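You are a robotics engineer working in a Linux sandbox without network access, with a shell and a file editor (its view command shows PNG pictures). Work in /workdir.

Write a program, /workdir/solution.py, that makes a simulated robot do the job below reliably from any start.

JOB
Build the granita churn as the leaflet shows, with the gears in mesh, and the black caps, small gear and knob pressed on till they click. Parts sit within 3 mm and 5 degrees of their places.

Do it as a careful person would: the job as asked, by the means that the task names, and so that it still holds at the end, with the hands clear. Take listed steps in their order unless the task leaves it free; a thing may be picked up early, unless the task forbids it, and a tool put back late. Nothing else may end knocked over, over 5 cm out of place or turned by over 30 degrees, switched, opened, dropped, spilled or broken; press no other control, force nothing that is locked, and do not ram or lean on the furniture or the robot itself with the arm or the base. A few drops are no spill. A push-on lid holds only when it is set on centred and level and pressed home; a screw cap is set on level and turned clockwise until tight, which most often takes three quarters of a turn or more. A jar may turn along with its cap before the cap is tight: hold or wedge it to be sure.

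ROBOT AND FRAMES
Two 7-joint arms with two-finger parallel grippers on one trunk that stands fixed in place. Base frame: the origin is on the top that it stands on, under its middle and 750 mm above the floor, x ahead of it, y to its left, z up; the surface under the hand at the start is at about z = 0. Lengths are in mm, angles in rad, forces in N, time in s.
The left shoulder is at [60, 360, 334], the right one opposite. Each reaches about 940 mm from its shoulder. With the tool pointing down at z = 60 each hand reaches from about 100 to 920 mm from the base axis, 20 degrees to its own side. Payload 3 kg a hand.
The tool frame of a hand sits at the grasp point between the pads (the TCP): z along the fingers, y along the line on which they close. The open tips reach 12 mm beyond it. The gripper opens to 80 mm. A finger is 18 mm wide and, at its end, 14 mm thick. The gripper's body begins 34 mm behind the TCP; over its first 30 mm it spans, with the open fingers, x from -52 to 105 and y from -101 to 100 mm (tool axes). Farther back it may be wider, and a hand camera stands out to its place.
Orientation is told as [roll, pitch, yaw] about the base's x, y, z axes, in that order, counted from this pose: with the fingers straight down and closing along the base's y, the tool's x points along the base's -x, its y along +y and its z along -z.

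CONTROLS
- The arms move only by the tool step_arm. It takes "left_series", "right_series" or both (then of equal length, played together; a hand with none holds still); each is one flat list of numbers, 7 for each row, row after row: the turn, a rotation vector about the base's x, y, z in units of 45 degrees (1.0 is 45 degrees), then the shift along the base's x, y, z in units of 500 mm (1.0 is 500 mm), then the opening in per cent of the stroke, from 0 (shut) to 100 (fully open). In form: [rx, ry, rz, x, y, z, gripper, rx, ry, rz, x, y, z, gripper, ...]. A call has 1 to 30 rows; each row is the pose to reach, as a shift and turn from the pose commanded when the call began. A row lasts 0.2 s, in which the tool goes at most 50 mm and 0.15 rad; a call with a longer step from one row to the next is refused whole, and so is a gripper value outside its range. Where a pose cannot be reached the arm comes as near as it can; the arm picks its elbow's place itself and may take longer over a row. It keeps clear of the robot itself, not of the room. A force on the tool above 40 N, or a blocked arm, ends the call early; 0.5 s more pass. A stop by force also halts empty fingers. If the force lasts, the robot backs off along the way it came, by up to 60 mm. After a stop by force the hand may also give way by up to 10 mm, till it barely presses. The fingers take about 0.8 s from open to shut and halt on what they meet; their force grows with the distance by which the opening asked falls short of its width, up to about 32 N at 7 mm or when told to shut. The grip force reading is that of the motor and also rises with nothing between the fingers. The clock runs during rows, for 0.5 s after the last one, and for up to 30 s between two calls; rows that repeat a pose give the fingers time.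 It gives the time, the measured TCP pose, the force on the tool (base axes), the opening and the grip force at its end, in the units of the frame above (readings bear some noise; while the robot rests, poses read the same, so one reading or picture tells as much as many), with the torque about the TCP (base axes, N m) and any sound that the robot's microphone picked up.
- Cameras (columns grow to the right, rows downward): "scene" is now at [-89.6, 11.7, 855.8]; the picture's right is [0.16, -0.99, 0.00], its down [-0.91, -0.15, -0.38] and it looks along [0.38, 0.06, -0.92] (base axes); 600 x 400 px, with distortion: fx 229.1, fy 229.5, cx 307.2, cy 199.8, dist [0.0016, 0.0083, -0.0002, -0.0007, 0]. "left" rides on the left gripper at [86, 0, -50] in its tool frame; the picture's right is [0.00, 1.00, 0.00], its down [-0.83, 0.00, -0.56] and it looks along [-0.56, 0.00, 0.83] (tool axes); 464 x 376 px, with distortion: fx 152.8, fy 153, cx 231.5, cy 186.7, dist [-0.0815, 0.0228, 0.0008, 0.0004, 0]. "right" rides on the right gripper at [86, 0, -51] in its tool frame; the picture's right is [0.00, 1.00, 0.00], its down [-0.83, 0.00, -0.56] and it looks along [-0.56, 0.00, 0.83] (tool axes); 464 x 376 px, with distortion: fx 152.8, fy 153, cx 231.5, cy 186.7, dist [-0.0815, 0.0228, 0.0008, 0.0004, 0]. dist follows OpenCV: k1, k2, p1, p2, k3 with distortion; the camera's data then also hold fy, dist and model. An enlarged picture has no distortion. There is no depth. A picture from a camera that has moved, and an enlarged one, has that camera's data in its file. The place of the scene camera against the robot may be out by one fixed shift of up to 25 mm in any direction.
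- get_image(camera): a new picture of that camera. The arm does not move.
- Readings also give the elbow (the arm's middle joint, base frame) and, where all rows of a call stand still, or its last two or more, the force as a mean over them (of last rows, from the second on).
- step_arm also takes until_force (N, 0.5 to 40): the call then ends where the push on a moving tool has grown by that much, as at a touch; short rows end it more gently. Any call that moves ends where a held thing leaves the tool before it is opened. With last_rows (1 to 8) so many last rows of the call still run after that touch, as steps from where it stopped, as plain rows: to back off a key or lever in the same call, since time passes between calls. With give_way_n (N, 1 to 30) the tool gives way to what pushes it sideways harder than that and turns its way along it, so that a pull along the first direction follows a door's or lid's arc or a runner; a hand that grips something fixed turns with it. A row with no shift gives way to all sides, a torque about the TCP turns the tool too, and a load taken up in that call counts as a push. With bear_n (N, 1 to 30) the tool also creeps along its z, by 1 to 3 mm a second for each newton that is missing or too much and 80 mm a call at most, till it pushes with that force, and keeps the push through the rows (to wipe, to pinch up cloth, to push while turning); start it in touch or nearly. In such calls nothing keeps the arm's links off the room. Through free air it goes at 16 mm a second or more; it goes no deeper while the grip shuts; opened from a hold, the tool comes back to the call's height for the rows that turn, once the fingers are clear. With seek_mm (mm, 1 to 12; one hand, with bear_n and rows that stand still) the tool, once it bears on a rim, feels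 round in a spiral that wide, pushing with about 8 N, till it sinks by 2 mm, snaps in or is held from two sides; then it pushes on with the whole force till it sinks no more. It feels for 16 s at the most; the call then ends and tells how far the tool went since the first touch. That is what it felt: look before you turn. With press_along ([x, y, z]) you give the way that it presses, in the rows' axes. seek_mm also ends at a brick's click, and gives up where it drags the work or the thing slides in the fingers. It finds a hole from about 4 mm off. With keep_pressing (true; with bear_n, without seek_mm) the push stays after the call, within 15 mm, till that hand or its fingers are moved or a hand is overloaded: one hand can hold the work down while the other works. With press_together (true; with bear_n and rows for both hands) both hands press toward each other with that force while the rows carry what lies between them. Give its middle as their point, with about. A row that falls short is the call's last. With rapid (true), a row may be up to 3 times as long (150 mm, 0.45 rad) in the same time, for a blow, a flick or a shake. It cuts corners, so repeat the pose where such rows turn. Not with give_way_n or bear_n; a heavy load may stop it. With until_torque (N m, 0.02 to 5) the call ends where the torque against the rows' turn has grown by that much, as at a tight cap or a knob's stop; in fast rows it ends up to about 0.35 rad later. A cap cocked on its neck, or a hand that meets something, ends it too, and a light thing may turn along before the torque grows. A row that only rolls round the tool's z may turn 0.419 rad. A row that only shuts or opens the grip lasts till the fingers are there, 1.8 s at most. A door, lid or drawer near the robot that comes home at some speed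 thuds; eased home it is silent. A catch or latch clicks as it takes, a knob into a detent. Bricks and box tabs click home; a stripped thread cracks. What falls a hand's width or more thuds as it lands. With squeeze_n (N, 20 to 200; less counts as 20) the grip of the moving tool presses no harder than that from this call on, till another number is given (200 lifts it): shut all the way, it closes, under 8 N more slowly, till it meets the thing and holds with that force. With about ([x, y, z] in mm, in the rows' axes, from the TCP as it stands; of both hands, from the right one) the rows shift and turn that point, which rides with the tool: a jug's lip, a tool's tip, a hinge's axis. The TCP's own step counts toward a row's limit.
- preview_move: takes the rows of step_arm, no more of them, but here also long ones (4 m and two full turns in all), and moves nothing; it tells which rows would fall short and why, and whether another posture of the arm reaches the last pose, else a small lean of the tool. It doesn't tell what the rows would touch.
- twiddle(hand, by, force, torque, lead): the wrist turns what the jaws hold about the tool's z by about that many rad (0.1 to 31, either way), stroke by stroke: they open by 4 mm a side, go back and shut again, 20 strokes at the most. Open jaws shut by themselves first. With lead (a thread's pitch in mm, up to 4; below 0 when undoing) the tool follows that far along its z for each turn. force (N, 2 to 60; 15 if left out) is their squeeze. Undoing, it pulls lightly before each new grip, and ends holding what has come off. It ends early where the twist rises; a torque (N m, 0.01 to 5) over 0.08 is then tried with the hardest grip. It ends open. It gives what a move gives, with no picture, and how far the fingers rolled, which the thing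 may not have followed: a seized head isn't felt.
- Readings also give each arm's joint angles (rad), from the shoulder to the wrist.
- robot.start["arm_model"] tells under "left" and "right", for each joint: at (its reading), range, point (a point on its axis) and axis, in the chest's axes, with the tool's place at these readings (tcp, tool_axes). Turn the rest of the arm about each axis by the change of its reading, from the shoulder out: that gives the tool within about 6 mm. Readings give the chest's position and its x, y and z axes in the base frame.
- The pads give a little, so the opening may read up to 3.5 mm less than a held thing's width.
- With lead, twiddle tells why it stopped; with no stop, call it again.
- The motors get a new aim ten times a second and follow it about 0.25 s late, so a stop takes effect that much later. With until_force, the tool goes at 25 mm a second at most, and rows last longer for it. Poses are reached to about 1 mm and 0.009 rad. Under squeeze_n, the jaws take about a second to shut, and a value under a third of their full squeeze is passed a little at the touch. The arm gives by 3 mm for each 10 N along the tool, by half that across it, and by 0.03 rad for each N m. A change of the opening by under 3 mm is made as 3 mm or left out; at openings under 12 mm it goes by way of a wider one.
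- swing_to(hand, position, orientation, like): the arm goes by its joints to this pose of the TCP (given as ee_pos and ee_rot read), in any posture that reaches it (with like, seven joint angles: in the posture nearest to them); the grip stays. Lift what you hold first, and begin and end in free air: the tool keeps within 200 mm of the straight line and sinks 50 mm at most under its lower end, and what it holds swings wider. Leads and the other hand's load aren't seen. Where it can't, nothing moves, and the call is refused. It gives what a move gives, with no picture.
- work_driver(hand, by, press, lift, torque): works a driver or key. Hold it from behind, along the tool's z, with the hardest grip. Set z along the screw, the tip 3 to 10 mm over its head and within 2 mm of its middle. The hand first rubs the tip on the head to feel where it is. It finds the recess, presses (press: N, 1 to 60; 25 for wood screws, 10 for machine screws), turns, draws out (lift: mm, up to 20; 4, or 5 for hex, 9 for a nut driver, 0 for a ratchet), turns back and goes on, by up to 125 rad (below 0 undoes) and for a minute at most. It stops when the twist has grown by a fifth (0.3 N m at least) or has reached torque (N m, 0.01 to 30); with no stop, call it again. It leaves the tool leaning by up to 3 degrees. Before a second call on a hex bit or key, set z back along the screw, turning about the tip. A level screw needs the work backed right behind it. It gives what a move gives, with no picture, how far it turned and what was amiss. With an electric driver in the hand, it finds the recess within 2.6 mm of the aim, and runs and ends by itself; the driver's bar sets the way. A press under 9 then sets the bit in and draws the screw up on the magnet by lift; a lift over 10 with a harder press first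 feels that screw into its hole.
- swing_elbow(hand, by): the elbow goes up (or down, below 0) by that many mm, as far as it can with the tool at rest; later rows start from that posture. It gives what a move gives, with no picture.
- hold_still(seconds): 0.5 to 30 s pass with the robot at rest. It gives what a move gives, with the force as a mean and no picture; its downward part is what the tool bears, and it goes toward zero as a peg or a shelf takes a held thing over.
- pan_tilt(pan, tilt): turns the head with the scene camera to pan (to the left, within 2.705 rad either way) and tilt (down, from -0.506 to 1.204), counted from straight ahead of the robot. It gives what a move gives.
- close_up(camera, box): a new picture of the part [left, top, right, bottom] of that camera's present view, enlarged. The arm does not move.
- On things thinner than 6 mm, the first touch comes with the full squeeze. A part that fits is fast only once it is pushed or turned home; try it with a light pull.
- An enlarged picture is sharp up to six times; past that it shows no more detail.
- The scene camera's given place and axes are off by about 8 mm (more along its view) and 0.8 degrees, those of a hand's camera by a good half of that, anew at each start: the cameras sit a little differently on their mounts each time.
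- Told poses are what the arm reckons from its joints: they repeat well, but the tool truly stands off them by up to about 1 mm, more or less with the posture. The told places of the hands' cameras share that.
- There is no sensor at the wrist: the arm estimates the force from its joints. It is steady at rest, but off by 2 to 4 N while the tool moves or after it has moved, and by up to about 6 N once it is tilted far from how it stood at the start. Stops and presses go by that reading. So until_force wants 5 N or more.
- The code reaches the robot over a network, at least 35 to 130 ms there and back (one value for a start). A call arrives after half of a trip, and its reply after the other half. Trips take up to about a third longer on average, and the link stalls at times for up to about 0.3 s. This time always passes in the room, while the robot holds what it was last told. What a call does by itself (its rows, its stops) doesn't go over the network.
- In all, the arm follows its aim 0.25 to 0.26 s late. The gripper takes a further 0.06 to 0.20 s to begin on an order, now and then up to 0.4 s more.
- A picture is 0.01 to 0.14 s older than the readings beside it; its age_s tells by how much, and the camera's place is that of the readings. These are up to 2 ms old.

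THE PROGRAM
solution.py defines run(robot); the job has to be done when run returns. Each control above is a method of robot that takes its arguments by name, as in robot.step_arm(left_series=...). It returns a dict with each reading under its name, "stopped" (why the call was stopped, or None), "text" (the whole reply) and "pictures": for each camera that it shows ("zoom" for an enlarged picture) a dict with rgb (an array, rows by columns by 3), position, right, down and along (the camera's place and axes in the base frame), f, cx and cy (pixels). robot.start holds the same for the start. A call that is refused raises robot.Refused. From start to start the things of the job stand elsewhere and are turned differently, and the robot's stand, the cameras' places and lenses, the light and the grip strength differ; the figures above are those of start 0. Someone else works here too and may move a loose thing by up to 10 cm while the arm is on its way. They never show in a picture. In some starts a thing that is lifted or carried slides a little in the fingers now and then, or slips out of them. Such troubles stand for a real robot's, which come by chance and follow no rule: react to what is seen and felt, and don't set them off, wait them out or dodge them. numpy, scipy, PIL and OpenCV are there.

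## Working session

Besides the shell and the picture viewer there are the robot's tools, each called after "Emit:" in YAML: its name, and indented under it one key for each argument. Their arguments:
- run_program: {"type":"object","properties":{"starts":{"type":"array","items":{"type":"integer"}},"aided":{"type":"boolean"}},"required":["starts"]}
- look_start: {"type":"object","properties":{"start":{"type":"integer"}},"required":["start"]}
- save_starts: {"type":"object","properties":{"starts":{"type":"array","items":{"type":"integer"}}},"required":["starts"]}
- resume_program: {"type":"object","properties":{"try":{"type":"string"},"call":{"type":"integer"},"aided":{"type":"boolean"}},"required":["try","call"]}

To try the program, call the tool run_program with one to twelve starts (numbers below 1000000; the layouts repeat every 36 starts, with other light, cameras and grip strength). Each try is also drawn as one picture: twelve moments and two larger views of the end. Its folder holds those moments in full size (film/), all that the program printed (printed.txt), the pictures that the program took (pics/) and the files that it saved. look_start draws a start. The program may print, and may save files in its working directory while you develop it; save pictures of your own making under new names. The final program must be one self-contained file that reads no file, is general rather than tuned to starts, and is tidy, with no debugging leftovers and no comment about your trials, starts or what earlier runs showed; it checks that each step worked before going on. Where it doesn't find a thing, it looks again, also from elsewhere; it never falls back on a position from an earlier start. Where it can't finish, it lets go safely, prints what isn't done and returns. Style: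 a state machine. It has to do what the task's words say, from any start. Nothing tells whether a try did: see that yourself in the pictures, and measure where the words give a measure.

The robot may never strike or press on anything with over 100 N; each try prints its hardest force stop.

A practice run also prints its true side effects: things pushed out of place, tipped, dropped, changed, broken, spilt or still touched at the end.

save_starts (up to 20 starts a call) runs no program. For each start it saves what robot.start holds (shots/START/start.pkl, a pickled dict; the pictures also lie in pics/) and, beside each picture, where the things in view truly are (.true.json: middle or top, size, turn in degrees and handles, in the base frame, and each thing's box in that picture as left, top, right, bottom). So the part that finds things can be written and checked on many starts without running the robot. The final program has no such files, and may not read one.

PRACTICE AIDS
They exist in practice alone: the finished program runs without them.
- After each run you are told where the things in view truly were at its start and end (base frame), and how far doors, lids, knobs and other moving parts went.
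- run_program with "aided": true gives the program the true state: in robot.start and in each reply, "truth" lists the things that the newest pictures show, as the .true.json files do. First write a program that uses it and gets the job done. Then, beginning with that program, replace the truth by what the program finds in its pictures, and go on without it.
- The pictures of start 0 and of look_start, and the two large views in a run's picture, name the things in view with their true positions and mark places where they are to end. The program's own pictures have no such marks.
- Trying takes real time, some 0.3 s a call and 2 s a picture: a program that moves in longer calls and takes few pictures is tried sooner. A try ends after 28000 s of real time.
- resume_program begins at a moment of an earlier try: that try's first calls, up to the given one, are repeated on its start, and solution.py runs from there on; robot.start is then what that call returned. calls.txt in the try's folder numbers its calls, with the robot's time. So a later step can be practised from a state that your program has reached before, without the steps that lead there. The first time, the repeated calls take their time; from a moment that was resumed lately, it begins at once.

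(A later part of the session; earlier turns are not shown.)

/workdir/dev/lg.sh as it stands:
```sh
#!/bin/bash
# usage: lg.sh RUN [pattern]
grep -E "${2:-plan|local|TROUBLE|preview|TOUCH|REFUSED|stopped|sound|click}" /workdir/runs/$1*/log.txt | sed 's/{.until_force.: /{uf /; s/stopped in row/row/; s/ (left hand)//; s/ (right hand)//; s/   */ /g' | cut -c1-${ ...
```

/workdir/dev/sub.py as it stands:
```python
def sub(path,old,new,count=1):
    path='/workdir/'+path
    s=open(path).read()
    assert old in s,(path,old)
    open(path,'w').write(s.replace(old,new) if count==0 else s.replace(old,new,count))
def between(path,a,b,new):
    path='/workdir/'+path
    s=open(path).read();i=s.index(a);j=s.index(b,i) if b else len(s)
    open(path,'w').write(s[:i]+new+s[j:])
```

```bash
cd /workdir && cat solution.py && wc -l src/*.py && python -m pyflakes --version 2>/dev/null; cat src/*.py > /tmp/all.py && python -m py_compile /tmp/all.py && echo ok
```

```text
import sys; sys.path.insert(0,'/workdir/dev')
from debug import run
  101 src/a_geom.py
  149 src/b_shape.py
  177 src/c_parts.py
  269 src/d_fit.py
  203 src/e_arm.py
  171 src/f_hand.py
  200 src/g_kit.py
  158 src/h_survey.py
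  647 src/i_churn.py
 2075 total
ok
```

Emit:
run_program:
  starts: [1,2]
  aided: true

```text
start 1: the program ran to its end; ended at 496 s after 380 calls; force stops 0; side effects: none; picture: runs/025_start1/film.png
truly, at the start (base frame, mm): churn stand middle [362.0, 7.0, 82.0], turned -83.0 degrees; chiller pack middle [112.0, 184.0, 47.0], turned 65.0 degrees; chiller pack middle [309.0, 307.0, 47.0], turned 12.0 degrees; chiller pack middle [488.0, 148.0, 47.0], turned 101.0 degrees; chiller pack middle [394.0, 274.0, 47.0], turned 175.0 degrees; freezing can middle [394.0, 181.0, 53.0], turned -104.0 degrees; churn paddle middle [451.0, -220.0, 75.0], turned 167.0 degrees; can lid middle [256.0, 219.0, 14.0], turned -84.0 degrees; gear bridge middle [241.0, 11.0, 13.0], turned -88.0 degrees; large gear middle [450.0, -318.0, 13.0], turned -133.0 degrees; locking cap middle [259.0, -204.0, 9.0], turned 44.0 degrees; locking cap middle [296.0, -363.0, 9.0], turned 70.0 degrees; small gear middle [187.0, -151.0, 11.0], turned -44.0 degrees; crank knob middle [187.0, -58.0, 9.0], turned 124.0 degrees; leaflet middle [632.0, 20.0, 133.0], turned -90.0 degrees; granita pot middle [280.0, -565.0, 28.0], turned -90.0 degrees
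truly, at the end (base frame, mm): churn stand middle [362.0, 7.0, 82.0], turned -83.0 degrees; chiller pack middle [355.0, 64.0, 59.0], turned 7.0 degrees; chiller pack middle [418.0, 15.0, 59.0], turned 97.0 degrees; chiller pack middle [307.0, 0.0, 59.0], turned 98.0 degrees; chiller pack middle [369.0, -49.0, 59.0], turned -173.0 degrees; freezing can middle [362.0, 6.0, 65.0], turned -110.0 degrees; churn paddle middle [362.0, 7.0, 91.0], turned 8.0 degrees; can lid middle [362.0, 7.0, 124.0], turned -92.0 degrees; gear bridge middle [241.0, 11.0, 13.0], turned -88.0 degrees; large gear middle [450.0, -318.0, 13.0], turned -133.0 degrees; locking cap middle [259.0, -204.0, 9.0], turned 44.0 degrees; locking cap middle [296.0, -363.0, 9.0], turned 70.0 degrees; small gear middle [187.0, -151.0, 11.0], turned -44.0 degrees; crank knob middle [187.0, -58.0, 9.0], turned 124.0 degrees
approach: the right arm found no clear way
approach: the right arm found no clear way
choose: there is no way to take the bridge
choose: there is no way to take the bridge
choose: there is no way to take the bridge
choose: there is no way to take the bridge
choose: there is no way to take the bridge
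choose: there is no way to take the bridge
choose: there is no way to take the bridge
choose: there is no way to take the bridge
choose: there is no way to take the bridge
choose: there is no way to take the bridge
choose: there is no way to take the bridge
choose: there is no way to take the bridge
Not done: bridge, cap, cap, small gear, large gear, knob
real 320 cpu 79

start 2: the program ran to its end; ended at 921 s after 722 calls; force stops 0; side effects: none; picture: runs/025_start2/film.png
truly, at the start (base frame, mm): churn stand middle [355.0, -149.0, 82.0], turned -89.0 degrees; chiller pack middle [583.0, 131.0, 47.0], turned -162.0 degrees; chiller pack middle [252.0, 112.0, 47.0], turned -174.0 degrees; chiller pack middle [503.0, -194.0, 47.0], turned -83.0 degrees; chiller pack middle [491.0, -90.0, 47.0], turned -114.0 degrees; freezing can middle [366.0, 80.0, 53.0], turned 109.0 degrees; churn paddle middle [362.0, -325.0, 75.0], turned -174.0 degrees; can lid middle [151.0, 10.0, 14.0], turned 65.0 degrees; gear bridge middle [140.0, -188.0, 13.0], turned -116.0 degrees; large gear middle [380.0, -441.0, 13.0], turned -98.0 degrees; locking cap middle [244.0, -215.0, 9.0], turned 105.0 degrees; locking cap middle [288.0, -333.0, 9.0], turned -85.0 degrees; small gear middle [260.0, -534.0, 11.0], turned -143.0 degrees; crank knob middle [271.0, -458.0, 9.0], turned -35.0 degrees; leaflet middle [632.0, -129.0, 133.0], turned -90.0 degrees; granita pot middle [280.0, -715.0, 28.0], turned -90.0 degrees
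truly, at the end (base frame, mm): churn stand middle [369.0, -148.0, 82.0], turned -89.0 degrees; chiller pack middle [368.0, -93.0, 59.0], turned 1.0 degrees; chiller pack middle [371.0, -205.0, 59.0], turned -179.0 degrees; chiller pack middle [427.0, -148.0, 59.0], turned 91.0 degrees; chiller pack middle [314.0, -149.0, 59.0], turned -89.0 degrees; freezing can middle [371.0, -149.0, 65.0], turned 82.0 degrees; can lid middle [371.0, -148.0, 124.0], turned -150.0 degrees; gear bridge middle [370.0, -149.0, 153.0], turned -89.0 degrees; large gear middle [371.0, -186.0, 164.0], turned -102.0 degrees; locking cap middle [368.0, -63.0, 159.0], turned -72.0 degrees; locking cap middle [372.0, -233.0, 159.0], turned -144.0 degrees; small gear middle [371.0, -148.0, 162.0], turned -61.0 degrees; crank knob middle [356.0, -183.0, 180.0], turned 158.0 degrees
grasp: the can is not where it was
insert: the bridge does not show in the fingers
check: the bridge is not on its seat
The churn is built.
real 677 cpu 140
```

```bash
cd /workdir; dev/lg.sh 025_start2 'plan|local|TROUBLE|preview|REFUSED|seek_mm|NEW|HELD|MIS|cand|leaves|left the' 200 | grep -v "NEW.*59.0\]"
```

```text
 1.0 NEW churn stand [355.0, -149.0, 82.0] -89.0 0 was []
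 1.0 NEW chiller pack [583.0, 131.0, 47.0] -162.0 0 was []
 1.0 NEW chiller pack [252.0, 112.0, 47.0] -174.0 0 was [[583, 131, 47]]
 1.0 NEW chiller pack [503.0, -194.0, 47.0] -83.0 0 was [[583, 131, 47], [252, 112, 47]]
 1.0 NEW chiller pack [491.0, -90.0, 47.0] -114.0 0 was [[583, 131, 47], [252, 112, 47], [503, -194, 47]]
 1.0 NEW freezing can [366.0, 80.0, 53.0] 109.0 0 was []
 1.0 NEW churn paddle [362.0, -325.0, 75.0] -174.0 0 was []
 1.0 NEW can lid [151.0, 10.0, 14.0] 65.0 0 was []
 1.0 NEW gear bridge [140.0, -188.0, 13.0] -116.0 0 was []
 1.0 NEW large gear [380.0, -441.0, 13.0] -98.0 0 was []
 1.0 NEW locking cap [244.0, -215.0, 9.0] 105.0 0 was []
 1.0 NEW locking cap [288.0, -333.0, 9.0] -85.0 0 was [[244, -215, 9]]
 1.0 NEW small gear [260.0, -534.0, 11.0] -143.0 0 was []
 1.0 NEW crank knob [271.0, -458.0, 9.0] -35.0 87 was []
 1.0 NEW leaflet [632.0, -129.0, 133.0] -90.0 0 was []
 42.2 cand stand [(0.79, 0, [356, -151, 91]), (0.29, 0, [356, -191, -179])]
 85.0 cand chiller pack [(0.95, 0, [504, -195, 98]), (0.9, 0, [252, 112, 5]), (0.85, 0, [491, -91, 66]), (0.8, 0, [585, 130, 19]), (0.35, 0, [159, -963, 8]), (0.29, 0, [159, -1006, 15])]
 85.0 cand can [(0.85, 0, [367, 79, 0]), (0.45, 0, [389, 712, 0]), (0.34, 0, [34, 2, 0])]
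 85.0 cand paddle [(0.92, 0, [362, -326, 6]), (0.4, 0, [393, -205, 17]), (0.34, 0, [317, -97, 53])]
 85.0 cand lid [(0.96, 0, [151, 9, 0]), (0.54, 0, [440, 393, 0]), (0.28, 0, [442, 290, 0])]
 85.0 cand bridge [(0.95, 0, [140, -189, -116]), (0.52, 0, [125, -221, 64]), (0.51, 0, [161, -146, 64])]
 85.0 cand large gear [(0.89, 0, [380, -442, 180]), (0.54, 0, [105, -799, 30]), (0.52, 0, [106, -714, 30])]
 85.0 cand cap [(0.89, 0, [245, -216, 0]), (0.87, 0, [288, -334, 0]), (0.48, 0, [150, -986, 0]), (0.39, 0, [470, 530, 0])]
 85.0 cand small gear [(0.86, 0, [260, -535, 0]), (0.23, 0, [491, 301, 0]), (0.21, 0, [495, 322, 0])]
 85.0 cand knob [(0.95, 0, [270, -459, 145]), (0.54, 0, [525, 324, -36]), (0.5, 0, [495, 310, -78])]
 85.0 plan chiller pack left cost 1.5 grasp 20 0.0 fetch 0.7 [ 491. -91. 93. 0. 0. -114.] bring 0.8 [ 300. -150. 105. 0. 0. -89.] cpu 0.4
 123.0 NEW chiller pack [490.0, -89.0, 82.0] -114.0 0 was [[583, 131, 47], [252, 112, 47], [503, -194, 47], [491, -90, 47]]
 124.7 NEW chiller pack [491.0, -92.0, 177.0] -114.0 1 was [[252, 112, 47], [503, -194, 47], [491, -90, 47], [490, -89, 82]]
 126.7 NEW chiller pack [300.0, -151.0, 252.0] -89.0 0 was [[503, -194, 47], [491, -90, 47], [490, -89, 82], [491, -92, 177]]
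 128.5 NEW chiller pack [300.0, -150.0, 147.0] -89.0 0 was 
 130.5 HELD off chiller pack [ -0.9 -1.4 -11.3] tilt 1 1
 131.3 HELD off chiller pack [-0.1 -0.6 -2.4] tilt 0 0
 133.5 HELD off chiller pack [ 0.5 -0.4 -11.8] tilt 0 0
 137.4 NEW chiller pack [299.0, -150.0, 62.0] -89.0 0 was 
 139.3 HELD off chiller pack [-0.4 -0.2 -3. ] tilt 0 0
 149.2 local chiller pack [ -0.85 -55.85 11.94 0. 0. 0.03] merit 0.67 mine [ 300.2 -148.9 58.9] true [300.0, -149.0, 59.0] yaw -89.0 tilt 0 z [12.0, 106.0]
 149.2 plan chiller pack right cost 2.84 grasp 66 1.2 fetch 1.44 [252. 113. 96. -0. 23. 95.] bring 1.1 [ 358. -203. 108. -0. 23. 92.] cpu 0.6
 169.7 NEW chiller pack [251.0, 111.0, 81.0] -174.0 0 was 
 171.1 NEW chiller pack [252.0, 112.0, 177.0] -175.0 1 was 
 174.0 NEW chiller pack [316.0, -27.0, 274.0] -166.0 1 was 
 175.6 NEW chiller pack [357.0, -204.0, 251.0] -178.0 0 was 
 177.7 NEW chiller pack [357.0, -205.0, 145.0] -179.0 0 was 
 180.5 HELD off chiller pack [ -0.5 -0.2 -10.4] tilt 0 0
 182.1 HELD off chiller pack [-1.6 0.7 2.1] tilt 1 0
 185.1 HELD off chiller pack [ -0.5 0.3 -11.9] tilt 1 0
 189.0 NEW chiller pack [357.0, -205.0, 62.0] -179.0 1 was 
 190.9 HELD off chiller pack [-0. -0.2 -3. ] tilt 0 0
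 200.9 local chiller pack [56.76 0.22 12.75 0. 0. 89.61] merit 0.63 mine [ 357.8 -206. 59.9] true [358.0, -205.0, 59.0] yaw -179.0 tilt 0 z [12.0, 106.0]
 200.9 plan chiller pack right cost 1.67 grasp 66 0.2 fetch 0.92 [ 504. -195. 93. 0. 0. 8.] bring 0.75 [ 412. -148. 105. 0. 0. -179.] cpu 0.1
 214.5 NEW chiller pack [502.0, -195.0, 82.0] -83.0 0 was 
 215.9 NEW chiller pack [503.0, -195.0, 178.0] -82.0 1 was 
 220.8 NEW chiller pack [412.0, -148.0, 252.0] 91.0 0 was 
 222.7 NEW chiller pack [412.0, -148.0, 146.0] 91.0 0 was 
 223.5 HELD off chiller pack [-2.1 -1.5 -1.1] tilt 0 0
 226.4 HELD off chiller pack [ -0.2 -1.8 -11.8] tilt 1 1
 228.6 NEW chiller pack [412.0, -148.0, 122.0] 91.0 1 was 
 232.4 NEW chiller pack [413.0, -148.0, 63.0] 91.0 1 was 
 234.3 HELD off chiller pack [-0.3 -0.7 -3.9] tilt 1 0
 243.4 local chiller pack [ 0.88 56.31 12.55 0. 0. 180. ] merit 0.65 mine [ 412.9 -148.7 59.8] true [412.0, -148.0, 59.0] yaw 91.0 tilt 0 z [12.0, 106.0]
 243.4 plan chiller pack right cost 3.41 grasp 66 1.2 fetch 2.11 [584. 132. 96. -0. 23. 109.] bring 1.3 [355. -94. 108. 0. 23. -89.] cpu 0.2
 249.3 NEW handwheel [515.0, 310.0, 9.0] -90.0 0 was []
 258.0 NEW chiller pack [582.0, 130.0, 81.0] -162.0 0 was 
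 259.4 NEW chiller pack [584.0, 131.0, 177.0] -162.0 0 was 
 263.3 NEW chiller pack [426.0, 85.0, 321.0] 109.0 19 was 
 265.9 NEW chiller pack [356.0, -94.0, 251.0] 1.0 0 was 
 267.8 NEW chiller pack [354.0, -93.0, 145.0] 0.0 0 was 
 268.6 HELD off chiller pack [ 0.2 -2.5 0.3] tilt 0 0
 270.3 HELD off chiller pack [ 0.2 -2. -1.2] tilt 0 0
 271.4 HELD off chiller pack [ 0.8 -0.4 -10.1] tilt 0 0
 273.9 HELD off chiller pack [-0.6 -2.8 1.5] tilt 0 0
 276.1 HELD off chiller pack [ -0.3 -0.6 -11.4] tilt 0 0
 279.9 NEW chiller pack [354.0, -93.0, 63.0] 1.0 0 was 
 282.0 HELD off chiller pack [ 0.1 -1.2 -3.5] tilt 0 0
 293.9 local chiller pack [-54.9 -0.09 10.98 0. 0. -90.7 ] merit 0.67 mine [354.3 -93.8 58.2] true [354.0, -93.0, 59.0] yaw 1.0 tilt 0 z [12.0, 106.0]
 293.9 plan can right cost 1.65 grasp 4 0.0 fetch 0.06 [387. 44. 107. 0. 0. 30.] bring 1.59 [ 384. -119. 120. 0. 0. 136.] cpu 0.7
 297.0 NEW spindle holder [425.0, 285.0, 15.0] -90.0 0 was []
 300.2 NEW freezing can [322.0, 37.0, 53.0] 111.0 0 was [[366, 80, 53]]
 300.2 TROUBLE the can is not where it was
 301.7 NEW freezing can [299.0, 15.0, 53.0] 111.0 0 was [[366, 80, 53], [322, 37, 53]]
 320.2 cand can [(0.96, 0, [300, 14, 0]), (0.24, 0, [241, 14, 0]), (0.2, 0, [528, 24, 0])]
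 320.2 plan can right cost 1.67 grasp 4 0.0 fetch 0.08 [311. 54. 107. 0. 0. 165.] bring 1.59 [ 384. -119. 120. 0. 0. 136.] cpu 0.8
 334.2 NEW freezing can [299.0, 15.0, 87.0] 111.0 1 was [[366, 80, 53], [322, 37, 53], [299, 15, 53]]
 335.6 NEW freezing can [299.0, 15.0, 181.0] 111.0 1 was [[366, 80, 53], [322, 37, 53], [299, 15, 53], [299, 15, 87]]
 338.7 NEW freezing can [287.0, 35.0, 270.0] 125.0 10 was [[322, 37, 53], [299, 15, 53], [299, 15, 87], [299, 15, 181]]
 340.0 NEW freezing can [357.0, -148.0, 256.0] 83.0 1 was [[299, 15, 53], [299, 15, 87], [299, 15, 181], [287, 35, 270]]
 341.6 NEW freezing can [356.0, -148.0, 173.0] 83.0 0 was 
 345.2 NEW freezing can [356.0, -149.0, 160.0] 83.0 0 was 
 349.9 NEW freezing can [356.0, -149.0, 149.0] 83.0 0 was 
 354.7 NEW freezing can [356.0, -149.0, 68.0] 83.0 0 was 
 356.8 HELD off freezing can [-0.5 -0. -3.3] tilt 1 0
 357.8 NEW freezing can [356.0, -149.0, 65.0] 83.0 0 was 
 366.9 local can [ 0.64 0.08 12.31 0. 0. 45. ] merit 0.5 mine [ 356.4 -149.7 64.9] true [356.0, -149.0, 65.0] yaw 83.0 tilt 0 z [12.0, 117.0]
 366.9 plan paddle left cost 0.9 grasp 10 0.0 fetch 0.09 [ 362. -326. 122. 0. 0. -129.] bring 0.51 [ 356. -149. 138. 0. 0. -134.] cpu 0.3
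 386.9 NEW churn paddle [363.0, -324.0, 106.0] -174.0 0 was [[362, -325, 75]]
 388.3 NEW churn paddle [361.0, -326.0, 203.0] -175.0 1 was [[362, -325, 75], [363, -324, 106]]
 390.8 NEW churn paddle [284.0, -253.0, 291.0] -176.0 2 was [[362, -325, 75], [363, -324, 106], [361, -326, 203]]
 392.2 NEW churn paddle [356.0, -149.0, 278.0] -179.0 0 was [[362, -325, 75], [363, -324, 106], [361, -326, 203], [284, -253, 291]]
 394.0 NEW churn paddle [354.0, -149.0, 206.0] -178.0 0 was [[363, -324, 106], [361, -326, 203], [284, -253, 291], [356, -149, 278]]
 396.4 HELD off churn paddle [-1.6 -1.7 -1. ] tilt 0 0
 397.6 NEW churn paddle [355.0, -149.0, 193.0] -178.0 1 was [[361, -326, 203], [284, -253, 291], [356, -149, 278], [354, -149, 206]]
 402.2 NEW churn paddle [355.0, -149.0, 181.0] -178.0 0 was 
 407.5 NEW churn paddle [355.0, -149.0, 94.0] -178.0 0 was 
 409.6 HELD off churn paddle [-1.2 -0.2 -3.3] tilt 0 0
 410.6 NEW churn paddle [355.0, -149.0, 91.0] -178.0 0 was 
 419.7 local paddle [ 0.91 -0.77 16.44 0. 0. -89.66] merit 0.43 mine [ 355.4 -149.3 90.8] true [355.0, -149.0, 91.0] yaw -178.0 tilt 0 z [16.0, 165.0]
 419.7 plan lid left cost 1.7 grasp 27 0.6 fetch 0.92 [152. 9. 30. 0. -11. 180.] bring 0.79 [ 355. -149. 140. 0. -11. -43.] cpu 1.1
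 433.9 NEW can lid [150.0, 10.0, 49.0] 65.0 0 was [[151, 10, 14]]
 435.4 NEW can lid [151.0, 8.0, 144.0] 65.0 0 was [[151, 10, 14], [150, 10, 49]]
 439.1 NEW can lid [205.0, -116.0, 223.0] 127.0 6 was [[151, 10, 14], [150, 10, 49], [151, 8, 144]]
 441.6 NEW can lid [355.0, -149.0, 219.0] -158.0 0 was [[151, 10, 14], [150, 10, 49], [151, 8, 144], [205, -116, 223]]
 442.9 NEW can lid [355.0, -150.0, 193.0] -158.0 0 was [[150, 10, 49], [151, 8, 144], [205, -116, 223], [355, -149, 219]]
 444.0 HELD off can lid [ -0.3 -0.4 -11.6] tilt 0 0
 446.2 NEW can lid [355.0, -150.0, 169.0] -158.0 0 was [[151, 8, 144], [205, -116, 223], [355, -149, 219], [355, -150, 193]]
 449.1 NEW can lid [355.0, -150.0, 127.0] -158.0 0 was 
 451.1 HELD off can lid [-0.5 -0.2 -2.8] tilt 0 0
 452.2 NEW can lid [355.0, -150.0, 124.0] -158.0 0 was 
 460.2 local lid [ 1.39 -0.63 110.51 0. 0. 45. ] merit 0.76 mine [ 355.4 -149.7 123.7] true [355.0, -150.0, 124.0] yaw -158.0 tilt 0 z [110.0, 137.0]
 460.2 plan bridge left cost 2.01 grasp 30 0.6 fetch 0.85 [ 141. -188. 15. 0. -11. -116.] bring 1.16 [ 356. -147. 155. 0. -11. -88.] cpu 0.2
 473.4 NEW gear bridge [140.0, -187.0, 47.0] -116.0 6 was [[140, -188, 13]]
 475.0 NEW gear bridge [140.0, -191.0, 142.0] -116.0 28 was [[140, -188, 13], [140, -187, 47]]
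 475.0 HELD off gear bridge [-1. -1.6 -1.2] tilt 28 0
 478.8 NEW churn stand [369.0, -148.0, 82.0] -89.0 0 was [[355, -149, 82]]
 478.8 NEW freezing can [372.0, -148.0, 65.0] 81.0 0 was 
 478.8 NEW churn paddle [372.0, -149.0, 91.0] 180.0 0 was 
 478.8 NEW can lid [372.0, -149.0, 124.0] -160.0 0 was 
 478.8 NEW gear bridge [468.0, 19.0, 233.0] -55.0 14 was [[140, -188, 13], [140, -187, 47], [140, -191, 142]]
 480.4 NEW gear bridge [356.0, -154.0, 215.0] -86.0 15 was [[140, -188, 13], [140, -187, 47], [140, -191, 142], [468, 19, 233]]
 480.4 HELD off gear bridge [ 0.3 -5.5 -6.3] tilt 15 0
 480.4 HELD off gear bridge [ 0.3 -5.5 -6.3] tilt 15 0
 480.4 TROUBLE the bridge does not show in the fingers
 480.4 plan bridge left cost 2.01 grasp 30 0.6 fetch 0.85 [ 141. -188. 15. 0. -11. -116.] bring 1.14 [ 356. -148. 155. 0. -12. -88.] cpu 0.0
 480.4 HELD off gear bridge [ 0.3 -5.5 -6.3] tilt 15 0
 481.9 HELD off gear bridge [ 0.3 -5.5 -6.3] tilt 15 0
 481.9 HELD off gear bridge [-0.1 -6. -6.6] tilt 15 0
 481.9 HELD off gear bridge [-0.1 -6. -6.6] tilt 15 0
 481.9 HELD off gear bridge [-0.5 0.6 7.5] tilt 15 11
 483.4 NEW gear bridge [356.0, -146.0, 190.0] -87.0 4 was [[140, -187, 47], [140, -191, 142], [468, 19, 233], [356, -154, 215]]
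 484.2 HELD off gear bridge [-1.4 2.3 -0.4] tilt 4 0
 485.0 HELD off gear bridge [ 0.5 1.2 -2.6] tilt 4 0
 485.0 HELD off gear bridge [-0.3 1.4 -1. ] tilt 4 0
 485.0 HELD off gear bridge [-0.6 1.4 1.4] tilt 4 1
 486.4 HELD off gear bridge [-2.6 2.4 -7.6] tilt 3 1
 487.2 HELD off gear bridge [-0.5 1.5 0.3] tilt 3 0
 488.0 HELD off gear bridge [-1.1 3.9 0.6] tilt 3 0
 488.8 HELD off gear bridge [0.4 1.7 0.7] tilt 3 0
 490.6 HELD off gear bridge [-0.5 2.2 -2.1] tilt 1 0
 492.1 HELD off gear bridge [-1.6 2.3 1.5] tilt 1 0
 498.9 NEW gear bridge [352.0, -143.0, 166.0] -86.0 7 was [[140, -191, 142], [468, 19, 233], [356, -154, 215], [356, -146, 190]]
 498.9 step_ l (3, [0.0, 0.0, 0.0], 0) {'bear_n': 12, 'seek_mm': 3, 'press_along': [0, 0, -1]} -> [352.0, -134.8, 172.6] F [-1.8, -1.6, 0.2] gap 29.4 row 3: it sank and bears again, or is held from tw
 500.4 HELD off gear bridge [-1.3 2.7 1.8] tilt 7 2
 515.4 NEW gear bridge [350.0, -140.0, 152.0] -87.0 16 was 
 515.4 step_ l (3, [0.0, 0.0, 0.0], 0) {'bear_n': 12, 'seek_mm': 3, 'press_along': [0, 0, -1]} -> [350.2, -132.8, 157.6] F [0.0, -0.8, -1.8] gap 29.4 row 3: it sank and bears again, or is held from tw
 517.1 HELD off gear bridge [-1.9 3.2 3.6] tilt 16 4
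 518.1 NEW gear bridge [196.0, -123.0, 19.0] -120.0 80 was 
 519.5 NEW gear bridge [178.0, -112.0, 13.0] -120.0 0 was 
 525.8 TROUBLE the bridge is not on its seat
 536.8 cand bridge [(0.9, 0, [178, -113, -119]), (0.55, 0, [199, -75, 60]), (0.48, 0, [158, -148, -119])]
 536.8 plan bridge left cost 1.68 grasp 30 0.0 fetch 0.4 [ 178. -113. 13. 0. 0. -119.] bring 1.28 [ 370. -148. 153. 0. 0. -89.] cpu 0.1
 548.4 NEW gear bridge [178.0, -111.0, 48.0] -120.0 0 was 
 549.8 NEW gear bridge [178.0, -113.0, 143.0] -120.0 0 was 
 552.6 NEW gear bridge [240.0, -170.0, 220.0] -113.0 1 was 
 553.8 NEW gear bridge [370.0, -147.0, 223.0] -89.0 0 was 
 555.2 NEW gear bridge [370.0, -147.0, 193.0] -89.0 1 was 
 557.0 HELD off gear bridge [-0.8 1.3 1.6] tilt 0 0
 558.9 HELD off gear bridge [ -0.2 2.6 -10.2] tilt 1 0
 559.8 HELD off gear bridge [-2.1 0.5 2.3] tilt 1 0
 561.4 HELD off gear bridge [0.1 2. 1.9] tilt 1 0
 563.2 HELD off gear bridge [ 0.5 0.3 -2.4] tilt 1 0
 565.4 HELD off gear bridge [ -1.1 0.7 -10.7] tilt 1 0
 572.9 step_ l (3, [0.0, 0.0, 0.0], 0) {'bear_n': 12, 'seek_mm': 3, 'press_along': [0, 0, -1]} -> [371.1, -149.2, 163.6] F [0.0, -1.8, -2.0] gap 29.9 row 3: it sank and bears again, or is held from tw
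 574.5 HELD off gear bridge [-0.1 0.6 -6. ] tilt 1 0
 577.8 NEW gear bridge [371.0, -149.0, 153.0] -89.0 0 was 
 585.0 local bridge [ 1.07 0.75 140.49 0. 0. 0.04] merit 0.85 mine [ 371. -148.6 152.7] true [371.0, -149.0, 153.0] yaw -89.0 tilt 0 z [140.0, 166.0]
 585.0 plan cap left cost 2.67 grasp 19 0.0 fetch 1.35 [ 288. -334. 16. 0. 0. -165.] bring 1.32 [ 372. -233. 165. 0. 0. 136.] cpu 5.3
 603.1 NEW locking cap [288.0, -333.0, 45.0] -86.0 0 was [[244, -215, 9], [288, -333, 9]]
 604.7 NEW locking cap [358.0, -327.0, 140.0] -86.0 0 was [[244, -215, 9], [288, -333, 9], [288, -333, 45]]
 607.1 NEW locking cap [336.0, -279.0, 230.0] -123.0 0 was [[244, -215, 9], [288, -333, 9], [288, -333, 45], [358, -327, 140]]
 608.6 NEW locking cap [372.0, -233.0, 229.0] -144.0 0 was [[288, -333, 9], [288, -333, 45], [358, -327, 140], [336, -279, 230]]
 610.1 NEW locking cap [372.0, -234.0, 186.0] -144.0 0 was [[288, -333, 45], [358, -327, 140], [336, -279, 230], [372, -233, 229]]
 611.2 NEW locking cap [371.0, -234.0, 174.0] -144.0 0 was 
 615.1 NEW locking cap [372.0, -234.0, 163.0] -144.0 0 was 
 615.9 HELD off locking cap [ 0.1 -0.2 -2.3] tilt 0 0
 618.1 HELD off locking cap [-0.1 -0.5 -2.3] tilt 0 0
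 626.4 local cap [ 85.32 -0.07 150.33 0. 0. -135. ] merit 0.7 mine [ 371.9 -233.2 158.9] true [372.0, -233.0, 159.0] yaw -144.0 tilt 0 z [150.0, 168.0]
 626.4 plan cap left cost 3.34 grasp 19 0.6 fetch 1.97 [ 244. -216. 17. 0. -11. 0.] bring 1.37 [ 368. -63. 167. 0. -11. -179.] cpu 3.5
 645.1 NEW locking cap [244.0, -214.0, 44.0] 106.0 0 was 
 646.5 NEW locking cap [245.0, -216.0, 139.0] 105.0 0 was 
 650.8 NEW locking cap [288.0, -162.0, 225.0] -1.0 15 was 
 653.8 NEW locking cap [367.0, -63.0, 229.0] -73.0 0 was 
 655.3 NEW locking cap [367.0, -64.0, 187.0] -73.0 0 was 
 656.4 HELD off locking cap [ -0.1 0.3 -11.6] tilt 0 0
 657.2 HELD off locking cap [-1.8 -1.6 0.3] tilt 0 0
 659.5 HELD off locking cap [ -0.2 0.6 -11.5] tilt 0 0
 670.8 local cap [-84.62 -0.02 150.25 0. 0. -90. ] merit 0.75 mine [368.4 -63.1 158.7] true [368.0, -63.0, 159.0] yaw -72.0 tilt 0 z [150.0, 168.0]
 670.8 plan small gear right cost 2.91 grasp 16 0.5 fetch 1.84 [ 261. -535. 26. 0. 11. -30.] bring 0.76 [ 372. -148. 177. 0. 11. 43.] cpu 0.9
 688.1 NEW small gear [259.0, -535.0, 46.0] -143.0 2 was [[260, -534, 11]]
 690.3 NEW small gear [261.0, -534.0, 141.0] -147.0 3 was [[260, -534, 11], [259, -535, 46]]
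 690.3 HELD off small gear [ 0.1 0.1 -0.1] tilt 3 0
 693.5 NEW small gear [398.0, -344.0, 219.0] -98.0 4 was [[260, -534, 11], [259, -535, 46], [261, -534, 141]]
 695.0 NEW small gear [370.0, -148.0, 231.0] -74.0 2 was [[260, -534, 11], [259, -535, 46], [261, -534, 141], [398, -344, 219]]
 696.5 NEW small gear [372.0, -150.0, 190.0] -74.0 3 was [[259, -535, 46], [261, -534, 141], [398, -344, 219], [370, -148, 231]]
 697.4 HELD off small gear [-0.8 -0. 0. ] tilt 3 0
 698.2 HELD off small gear [ 0.1 1. -0.1] tilt 3 0
 699.0 HELD off small gear [-0.4 -1.3 1.2] tilt 3 0
 699.0 HELD off small gear [-0. -0.1 0.2] tilt 3 0
 700.3 HELD off small gear [ -0.3 -0.3 -11.6] tilt 4 1
 702.5 NEW small gear [371.0, -150.0, 167.0] -74.0 4 was [[261, -534, 141], [398, -344, 219], [370, -148, 231], [372, -150, 190]]
 703.4 HELD off small gear [-0.3 -0.8 -3.1] tilt 4 0
 705.4 HELD off gear bridge [ -0.6 0.4 -10.9] tilt 0 0
 705.4 HELD off small gear [-0.6 0.4 -1.9] tilt 3 0
 706.4 NEW small gear [372.0, -149.0, 162.0] -74.0 1 was 
 713.9 local small gear [ 1.37 1.44 152.06 0. 0. 132.86] merit 0.75 mine [ 372. -149.8 162.5] true [372.0, -149.0, 162.0] yaw -74.0 tilt 1 z [151.0, 174.0]
 713.9 plan large gear right cost 1.83 grasp 50 0.0 fetch 0.99 [ 380. -442. 13. 0. 0. 99.] bring 0.85 [ 372. -186. 164. 0. 0. 98.] cpu 4.8
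 731.4 NEW large gear [379.0, -441.0, 49.0] -98.0 0 was [[380, -441, 13]]
 733.6 NEW large gear [380.0, -442.0, 143.0] -97.0 1 was [[380, -441, 13], [379, -441, 49]]
 735.7 NEW large gear [437.0, -294.0, 224.0] -89.0 3 was [[380, -441, 13], [379, -441, 49], [380, -442, 143]]
 737.2 NEW large gear [372.0, -186.0, 234.0] -98.0 0 was [[380, -441, 13], [379, -441, 49], [380, -442, 143], [437, -294, 224]]
 738.7 NEW large gear [372.0, -185.0, 193.0] -98.0 0 was [[379, -441, 49], [380, -442, 143], [437, -294, 224], [372, -186, 234]]
 740.1 HELD off large gear [ -0.1 -0.2 -10.8] tilt 0 0
 743.0 HELD off large gear [ -1.3 0.2 -11.7] tilt 0 0
 743.9 HELD off large gear [-0.3 -0.4 -3.8] tilt 0 0
 745.8 HELD off large gear [-0.5 0.6 -2.5] tilt 0 0
 746.9 NEW large gear [371.0, -185.0, 164.0] -98.0 0 was [[380, -442, 143], [437, -294, 224], [372, -186, 234], [372, -185, 193]]
 753.9 local large gear [ 37.32 0.55 151.95 0. 0. -93.04] merit 0.72 mine [ 371.7 -186. 164.3] true [371.0, -185.0, 164.0] yaw -98.0 tilt 0 z [151.0, 177.0]
 753.9 plan knob right cost 4.75 grasp 18 2.0 fetch 3.14 [ 271. -460. 16. -0. 23. -35.] bring 1.61 [271. 31. 16. -0. 23. 45.] cpu 56.4
 797.7 NEW crank knob [270.0, -457.0, 43.0] -3.0 87 was [[271, -458, 9]]
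 799.1 NEW crank knob [269.0, -459.0, 139.0] -2.0 87 was [[271, -458, 9], [270, -457, 43]]
 801.7 NEW crank knob [395.0, -301.0, 210.0] 46.0 86 was [[271, -458, 9], [270, -457, 43], [269, -459, 139]]
 803.4 NEW crank knob [366.0, -56.0, 285.0] 90.0 86 was [[271, -458, 9], [270, -457, 43], [269, -459, 139], [395, -301, 210]]
 804.7 NEW crank knob [270.0, 30.0, 139.0] 82.0 87 was [[270, -457, 43], [269, -459, 139], [395, -301, 210], [366, -56, 285]]
 806.4 NEW crank knob [271.0, 30.0, 44.0] 80.0 86 was [[269, -459, 139], [395, -301, 210], [366, -56, 285], [270, 30, 139]]
 808.2 NEW crank knob [270.0, 31.0, 14.0] 80.0 86 was 
 810.2 NEW crank knob [270.0, 31.0, 9.0] 87.0 87 was 
 813.9 plan knob left cost 4.27 grasp 18 1.0 fetch 1.33 [270. 30. 13. 0. 0. 45.] bring 2.65 [ 352. -184. 180. -0. 88. 166.] cpu 3.5
 840.5 NEW crank knob [285.0, -3.0, 164.0] -135.0 95 was 
 842.6 NEW crank knob [339.0, -102.0, 277.0] -170.0 65 was 
 844.7 NEW crank knob [355.0, -185.0, 248.0] 160.0 3 was 
 844.7 HELD off crank knob [-0.5 0.1 -1.5] tilt 3 0
 844.7 HELD off crank knob [-0.5 0.1 -1.5] tilt 3 0
 844.7 HELD off crank knob [-0.5 0. -1.3] tilt 3 0
 844.7 HELD off crank knob [-0.5 0. -1.3] tilt 3 0
 846.3 NEW crank knob [355.0, -186.0, 205.0] 160.0 3 was 
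 847.1 HELD off crank knob [ 0.9 0.5 -0. ] tilt 3 0
 847.9 HELD off crank knob [-1.7 -0.2 -2. ] tilt 3 0
 848.7 HELD off crank knob [ 0.6 1.5 -0. ] tilt 3 0
 848.7 HELD off crank knob [ 1.6 -0.3 -5. ] tilt 3 3
 848.7 HELD off crank knob [ 1.6 -0.3 -5. ] tilt 3 3
 850.1 NEW crank knob [356.0, -187.0, 192.0] 160.0 4 was 
 850.9 HELD off crank knob [ 2.5 -0.9 -4.7] tilt 5 1
 851.7 HELD off crank knob [ 1.3 0.9 -5.7] tilt 5 0
 853.3 HELD off crank knob [ 1.2 0.3 -10.3] tilt 14 0
 854.5 HELD off crank knob [-0.8 0.6 -4.6] tilt 14 0
 861.8 HELD off crank knob [ 0.3 2.3 -8.6] tilt 7 0
 861.8 step_ l (3, [0.0, 0.0, 0.0], 0) {'bear_n': 12, 'seek_mm': 3, 'press_along': [0, 0, -1]} -> [355.9, -182.4, 182.7] F [-2.3, -2.5, 1.8] gap 17.2 row 3: it sank and bears again, or is held from tw
 863.4 HELD off crank knob [ 0.6 -0.5 -4. ] tilt 6 1
 880.4 HELD off crank knob [-1.2 0.5 -5.9] tilt 2 1
 880.4 step_ l (3, [0.0, 0.0, 0.0], 0) {'bear_n': 12, 'seek_mm': 3, 'press_along': [0, 0, -1]} -> [352.9, -180.8, 179.9] F [-1.9, 0.5, 6.4] gap 16.9 {'the left tool went since the first touch': [-2.6,
 882.7 HELD off crank knob [ 0.6 -0.2 -3.2] tilt 1 1
 885.2 HELD off crank knob [ 1.4 -1.3 -1.6] tilt 2 1
 886.3 NEW crank knob [355.0, -182.0, 181.0] 158.0 0 was 
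 898.0 local knob [ 33.92 -15.59 165.37 0. 0. 75. ] merit 0.66 mine [ 355.5 -182.1 181.4] true [355.0, -182.0, 181.0] yaw 158.0 tilt 0 z [165.0, 198.0]
 916.4 local knob [ 34.64 -14.3 164.25 0. 0. 75. ] merit 0.63 mine [ 356.9 -182.8 180.2] true [356.0, -183.0, 180.0] yaw 158.0 tilt 0 z [163.0, 196.0]
```

```bash
cd /workdir && dev/lg.sh 025_start1 'plan|local|TROUBLE|preview|REFUSED|seek_mm|HELD|MIS' 200 | head -32
```

```text
 82.3 plan chiller pack left cost 1.07 grasp 66 0.2 fetch 0.29 [488. 147. 93. 0. 0. 11.] bring 0.78 [306. -0. 105. 0. 0. 7.] cpu 0.3
 132.7 HELD off chiller pack [ 0.9 2.2 -0.7] tilt 0 0
 135.5 HELD off chiller pack [ 0.8 0.6 -11.7] tilt 0 0
 143.5 HELD off chiller pack [ 0.2 -0.2 -2.9] tilt 0 0
 154.0 local chiller pack [ -0.13 -55.17 11.54 0. 0. 0.24] merit 0.71 mine [307.5 0.5 59.1] true [307.0, 0.0, 59.0] yaw 98.0 tilt 0 z [12.0, 106.0]
 154.0 plan chiller pack right cost 2.74 grasp 66 1.2 fetch 1.45 [113. 183. 96. -0. 23. -25.] bring 0.99 [369. -47. 108. 0. 23. 97.] cpu 0.7
 162.2 REFUSED swing_to it found no way there; nothing moved [113. 183. 226.] [1.25 0.11 0.15 2.27 0.56 0.74 1.42]
 162.2 REFUSED swing_to it found no way there; nothing moved [113. 183. 226.] [1.25 0.11 0.15 2.27 0.56 0.74 1.42]
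 164.5 REFUSED swing_to it found no way there; nothing moved [113. 183. 226.] [1.25 0.11 0.15 2.27 0.56 0.74 1.42]
 164.5 REFUSED swing_to it found no way there; nothing moved [113. 183. 226.] [1.25 0.11 0.15 2.27 0.56 0.74 1.42]
 166.3 REFUSED swing_to it found no way there; nothing moved [113. 183. 226.] [1.25 0.11 0.15 2.27 0.56 0.74 1.42]
 166.3 TROUBLE the right arm found no clear way
 167.4 plan chiller pack right cost 2.63 grasp 66 0.7 fetch 1.15 [394. 274. 95. 0. 11. 86.] bring 1.48 [369. -48. 107. 0. 11. 97.] cpu 0.6
 192.1 HELD off chiller pack [ -1.4 -1.7 -10.1] tilt 1 0
 193.7 HELD off chiller pack [-1.9 -1.4 1.3] tilt 1 0
 196.7 HELD off chiller pack [ 0.5 -0.6 -10.8] tilt 1 0
 202.6 HELD off chiller pack [-0.3 -0.6 -3.1] tilt 1 0
 212.3 local chiller pack [55.88 -0.57 11.88 0. 0. 90.03] merit 0.44 mine [368.6 -48.8 59.3] true [369.0, -49.0, 59.0] yaw -173.0 tilt 0 z [12.0, 106.0]
 212.3 plan chiller pack right cost 1.15 grasp 20 0.0 fetch 0.35 [309. 306. 93. 0. 0. 12.] bring 0.8 [418. 14. 106. 0. 0. 97.] cpu 0.2
 238.9 HELD off chiller pack [-1. 1.9 1.4] tilt 1 0
 250.2 HELD off chiller pack [-0. 1. -3.7] tilt 1 0
 263.6 local chiller pack [ -0.11 55.52 11.83 0. 0. -179.73] merit 0.71 mine [417.2 14.4 59.2] true [418.0, 15.0, 59.0] yaw 97.0 tilt 0 z [12.0, 106.0]
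 263.6 plan chiller pack right cost 3.04 grasp 66 1.2 fetch 1.45 [113. 183. 96. -0. 23. -25.] bring 1.59 [355. 61. 108. 0. 23. -82.] cpu 0.3
 269.8 REFUSED swing_to it found no way there; nothing moved [113. 183. 226.] [1.25 0.11 0.15 2.27 0.56 0.74 1.42]
 269.8 REFUSED swing_to it found no way there; nothing moved [113. 183. 226.] [1.25 0.11 0.15 2.27 0.56 0.74 1.42]
 271.4 REFUSED swing_to it found no way there; nothing moved [113. 183. 226.] [1.25 0.11 0.15 2.27 0.56 0.74 1.42]
 271.4 REFUSED swing_to it found no way there; nothing moved [113. 183. 226.] [1.25 0.11 0.15 2.27 0.56 0.74 1.42]
 272.8 REFUSED swing_to it found no way there; nothing moved [113. 183. 226.] [1.25 0.11 0.15 2.27 0.56 0.74 1.42]
 272.8 TROUBLE the right arm found no clear way
 273.9 plan chiller pack right cost 3.49 grasp 66 1.4 fetch 1.65 [113. 183. 96. 0. -23. 155.] bring 1.84 [355. 61. 108. -0. -23. 98.] cpu 0.5
 299.0 HELD off chiller pack [-1.9 2.1 -0.6] tilt 0 0
 301.7 HELD off chiller pack [ -0.6 0.9 -11.7] tilt 0 0
```

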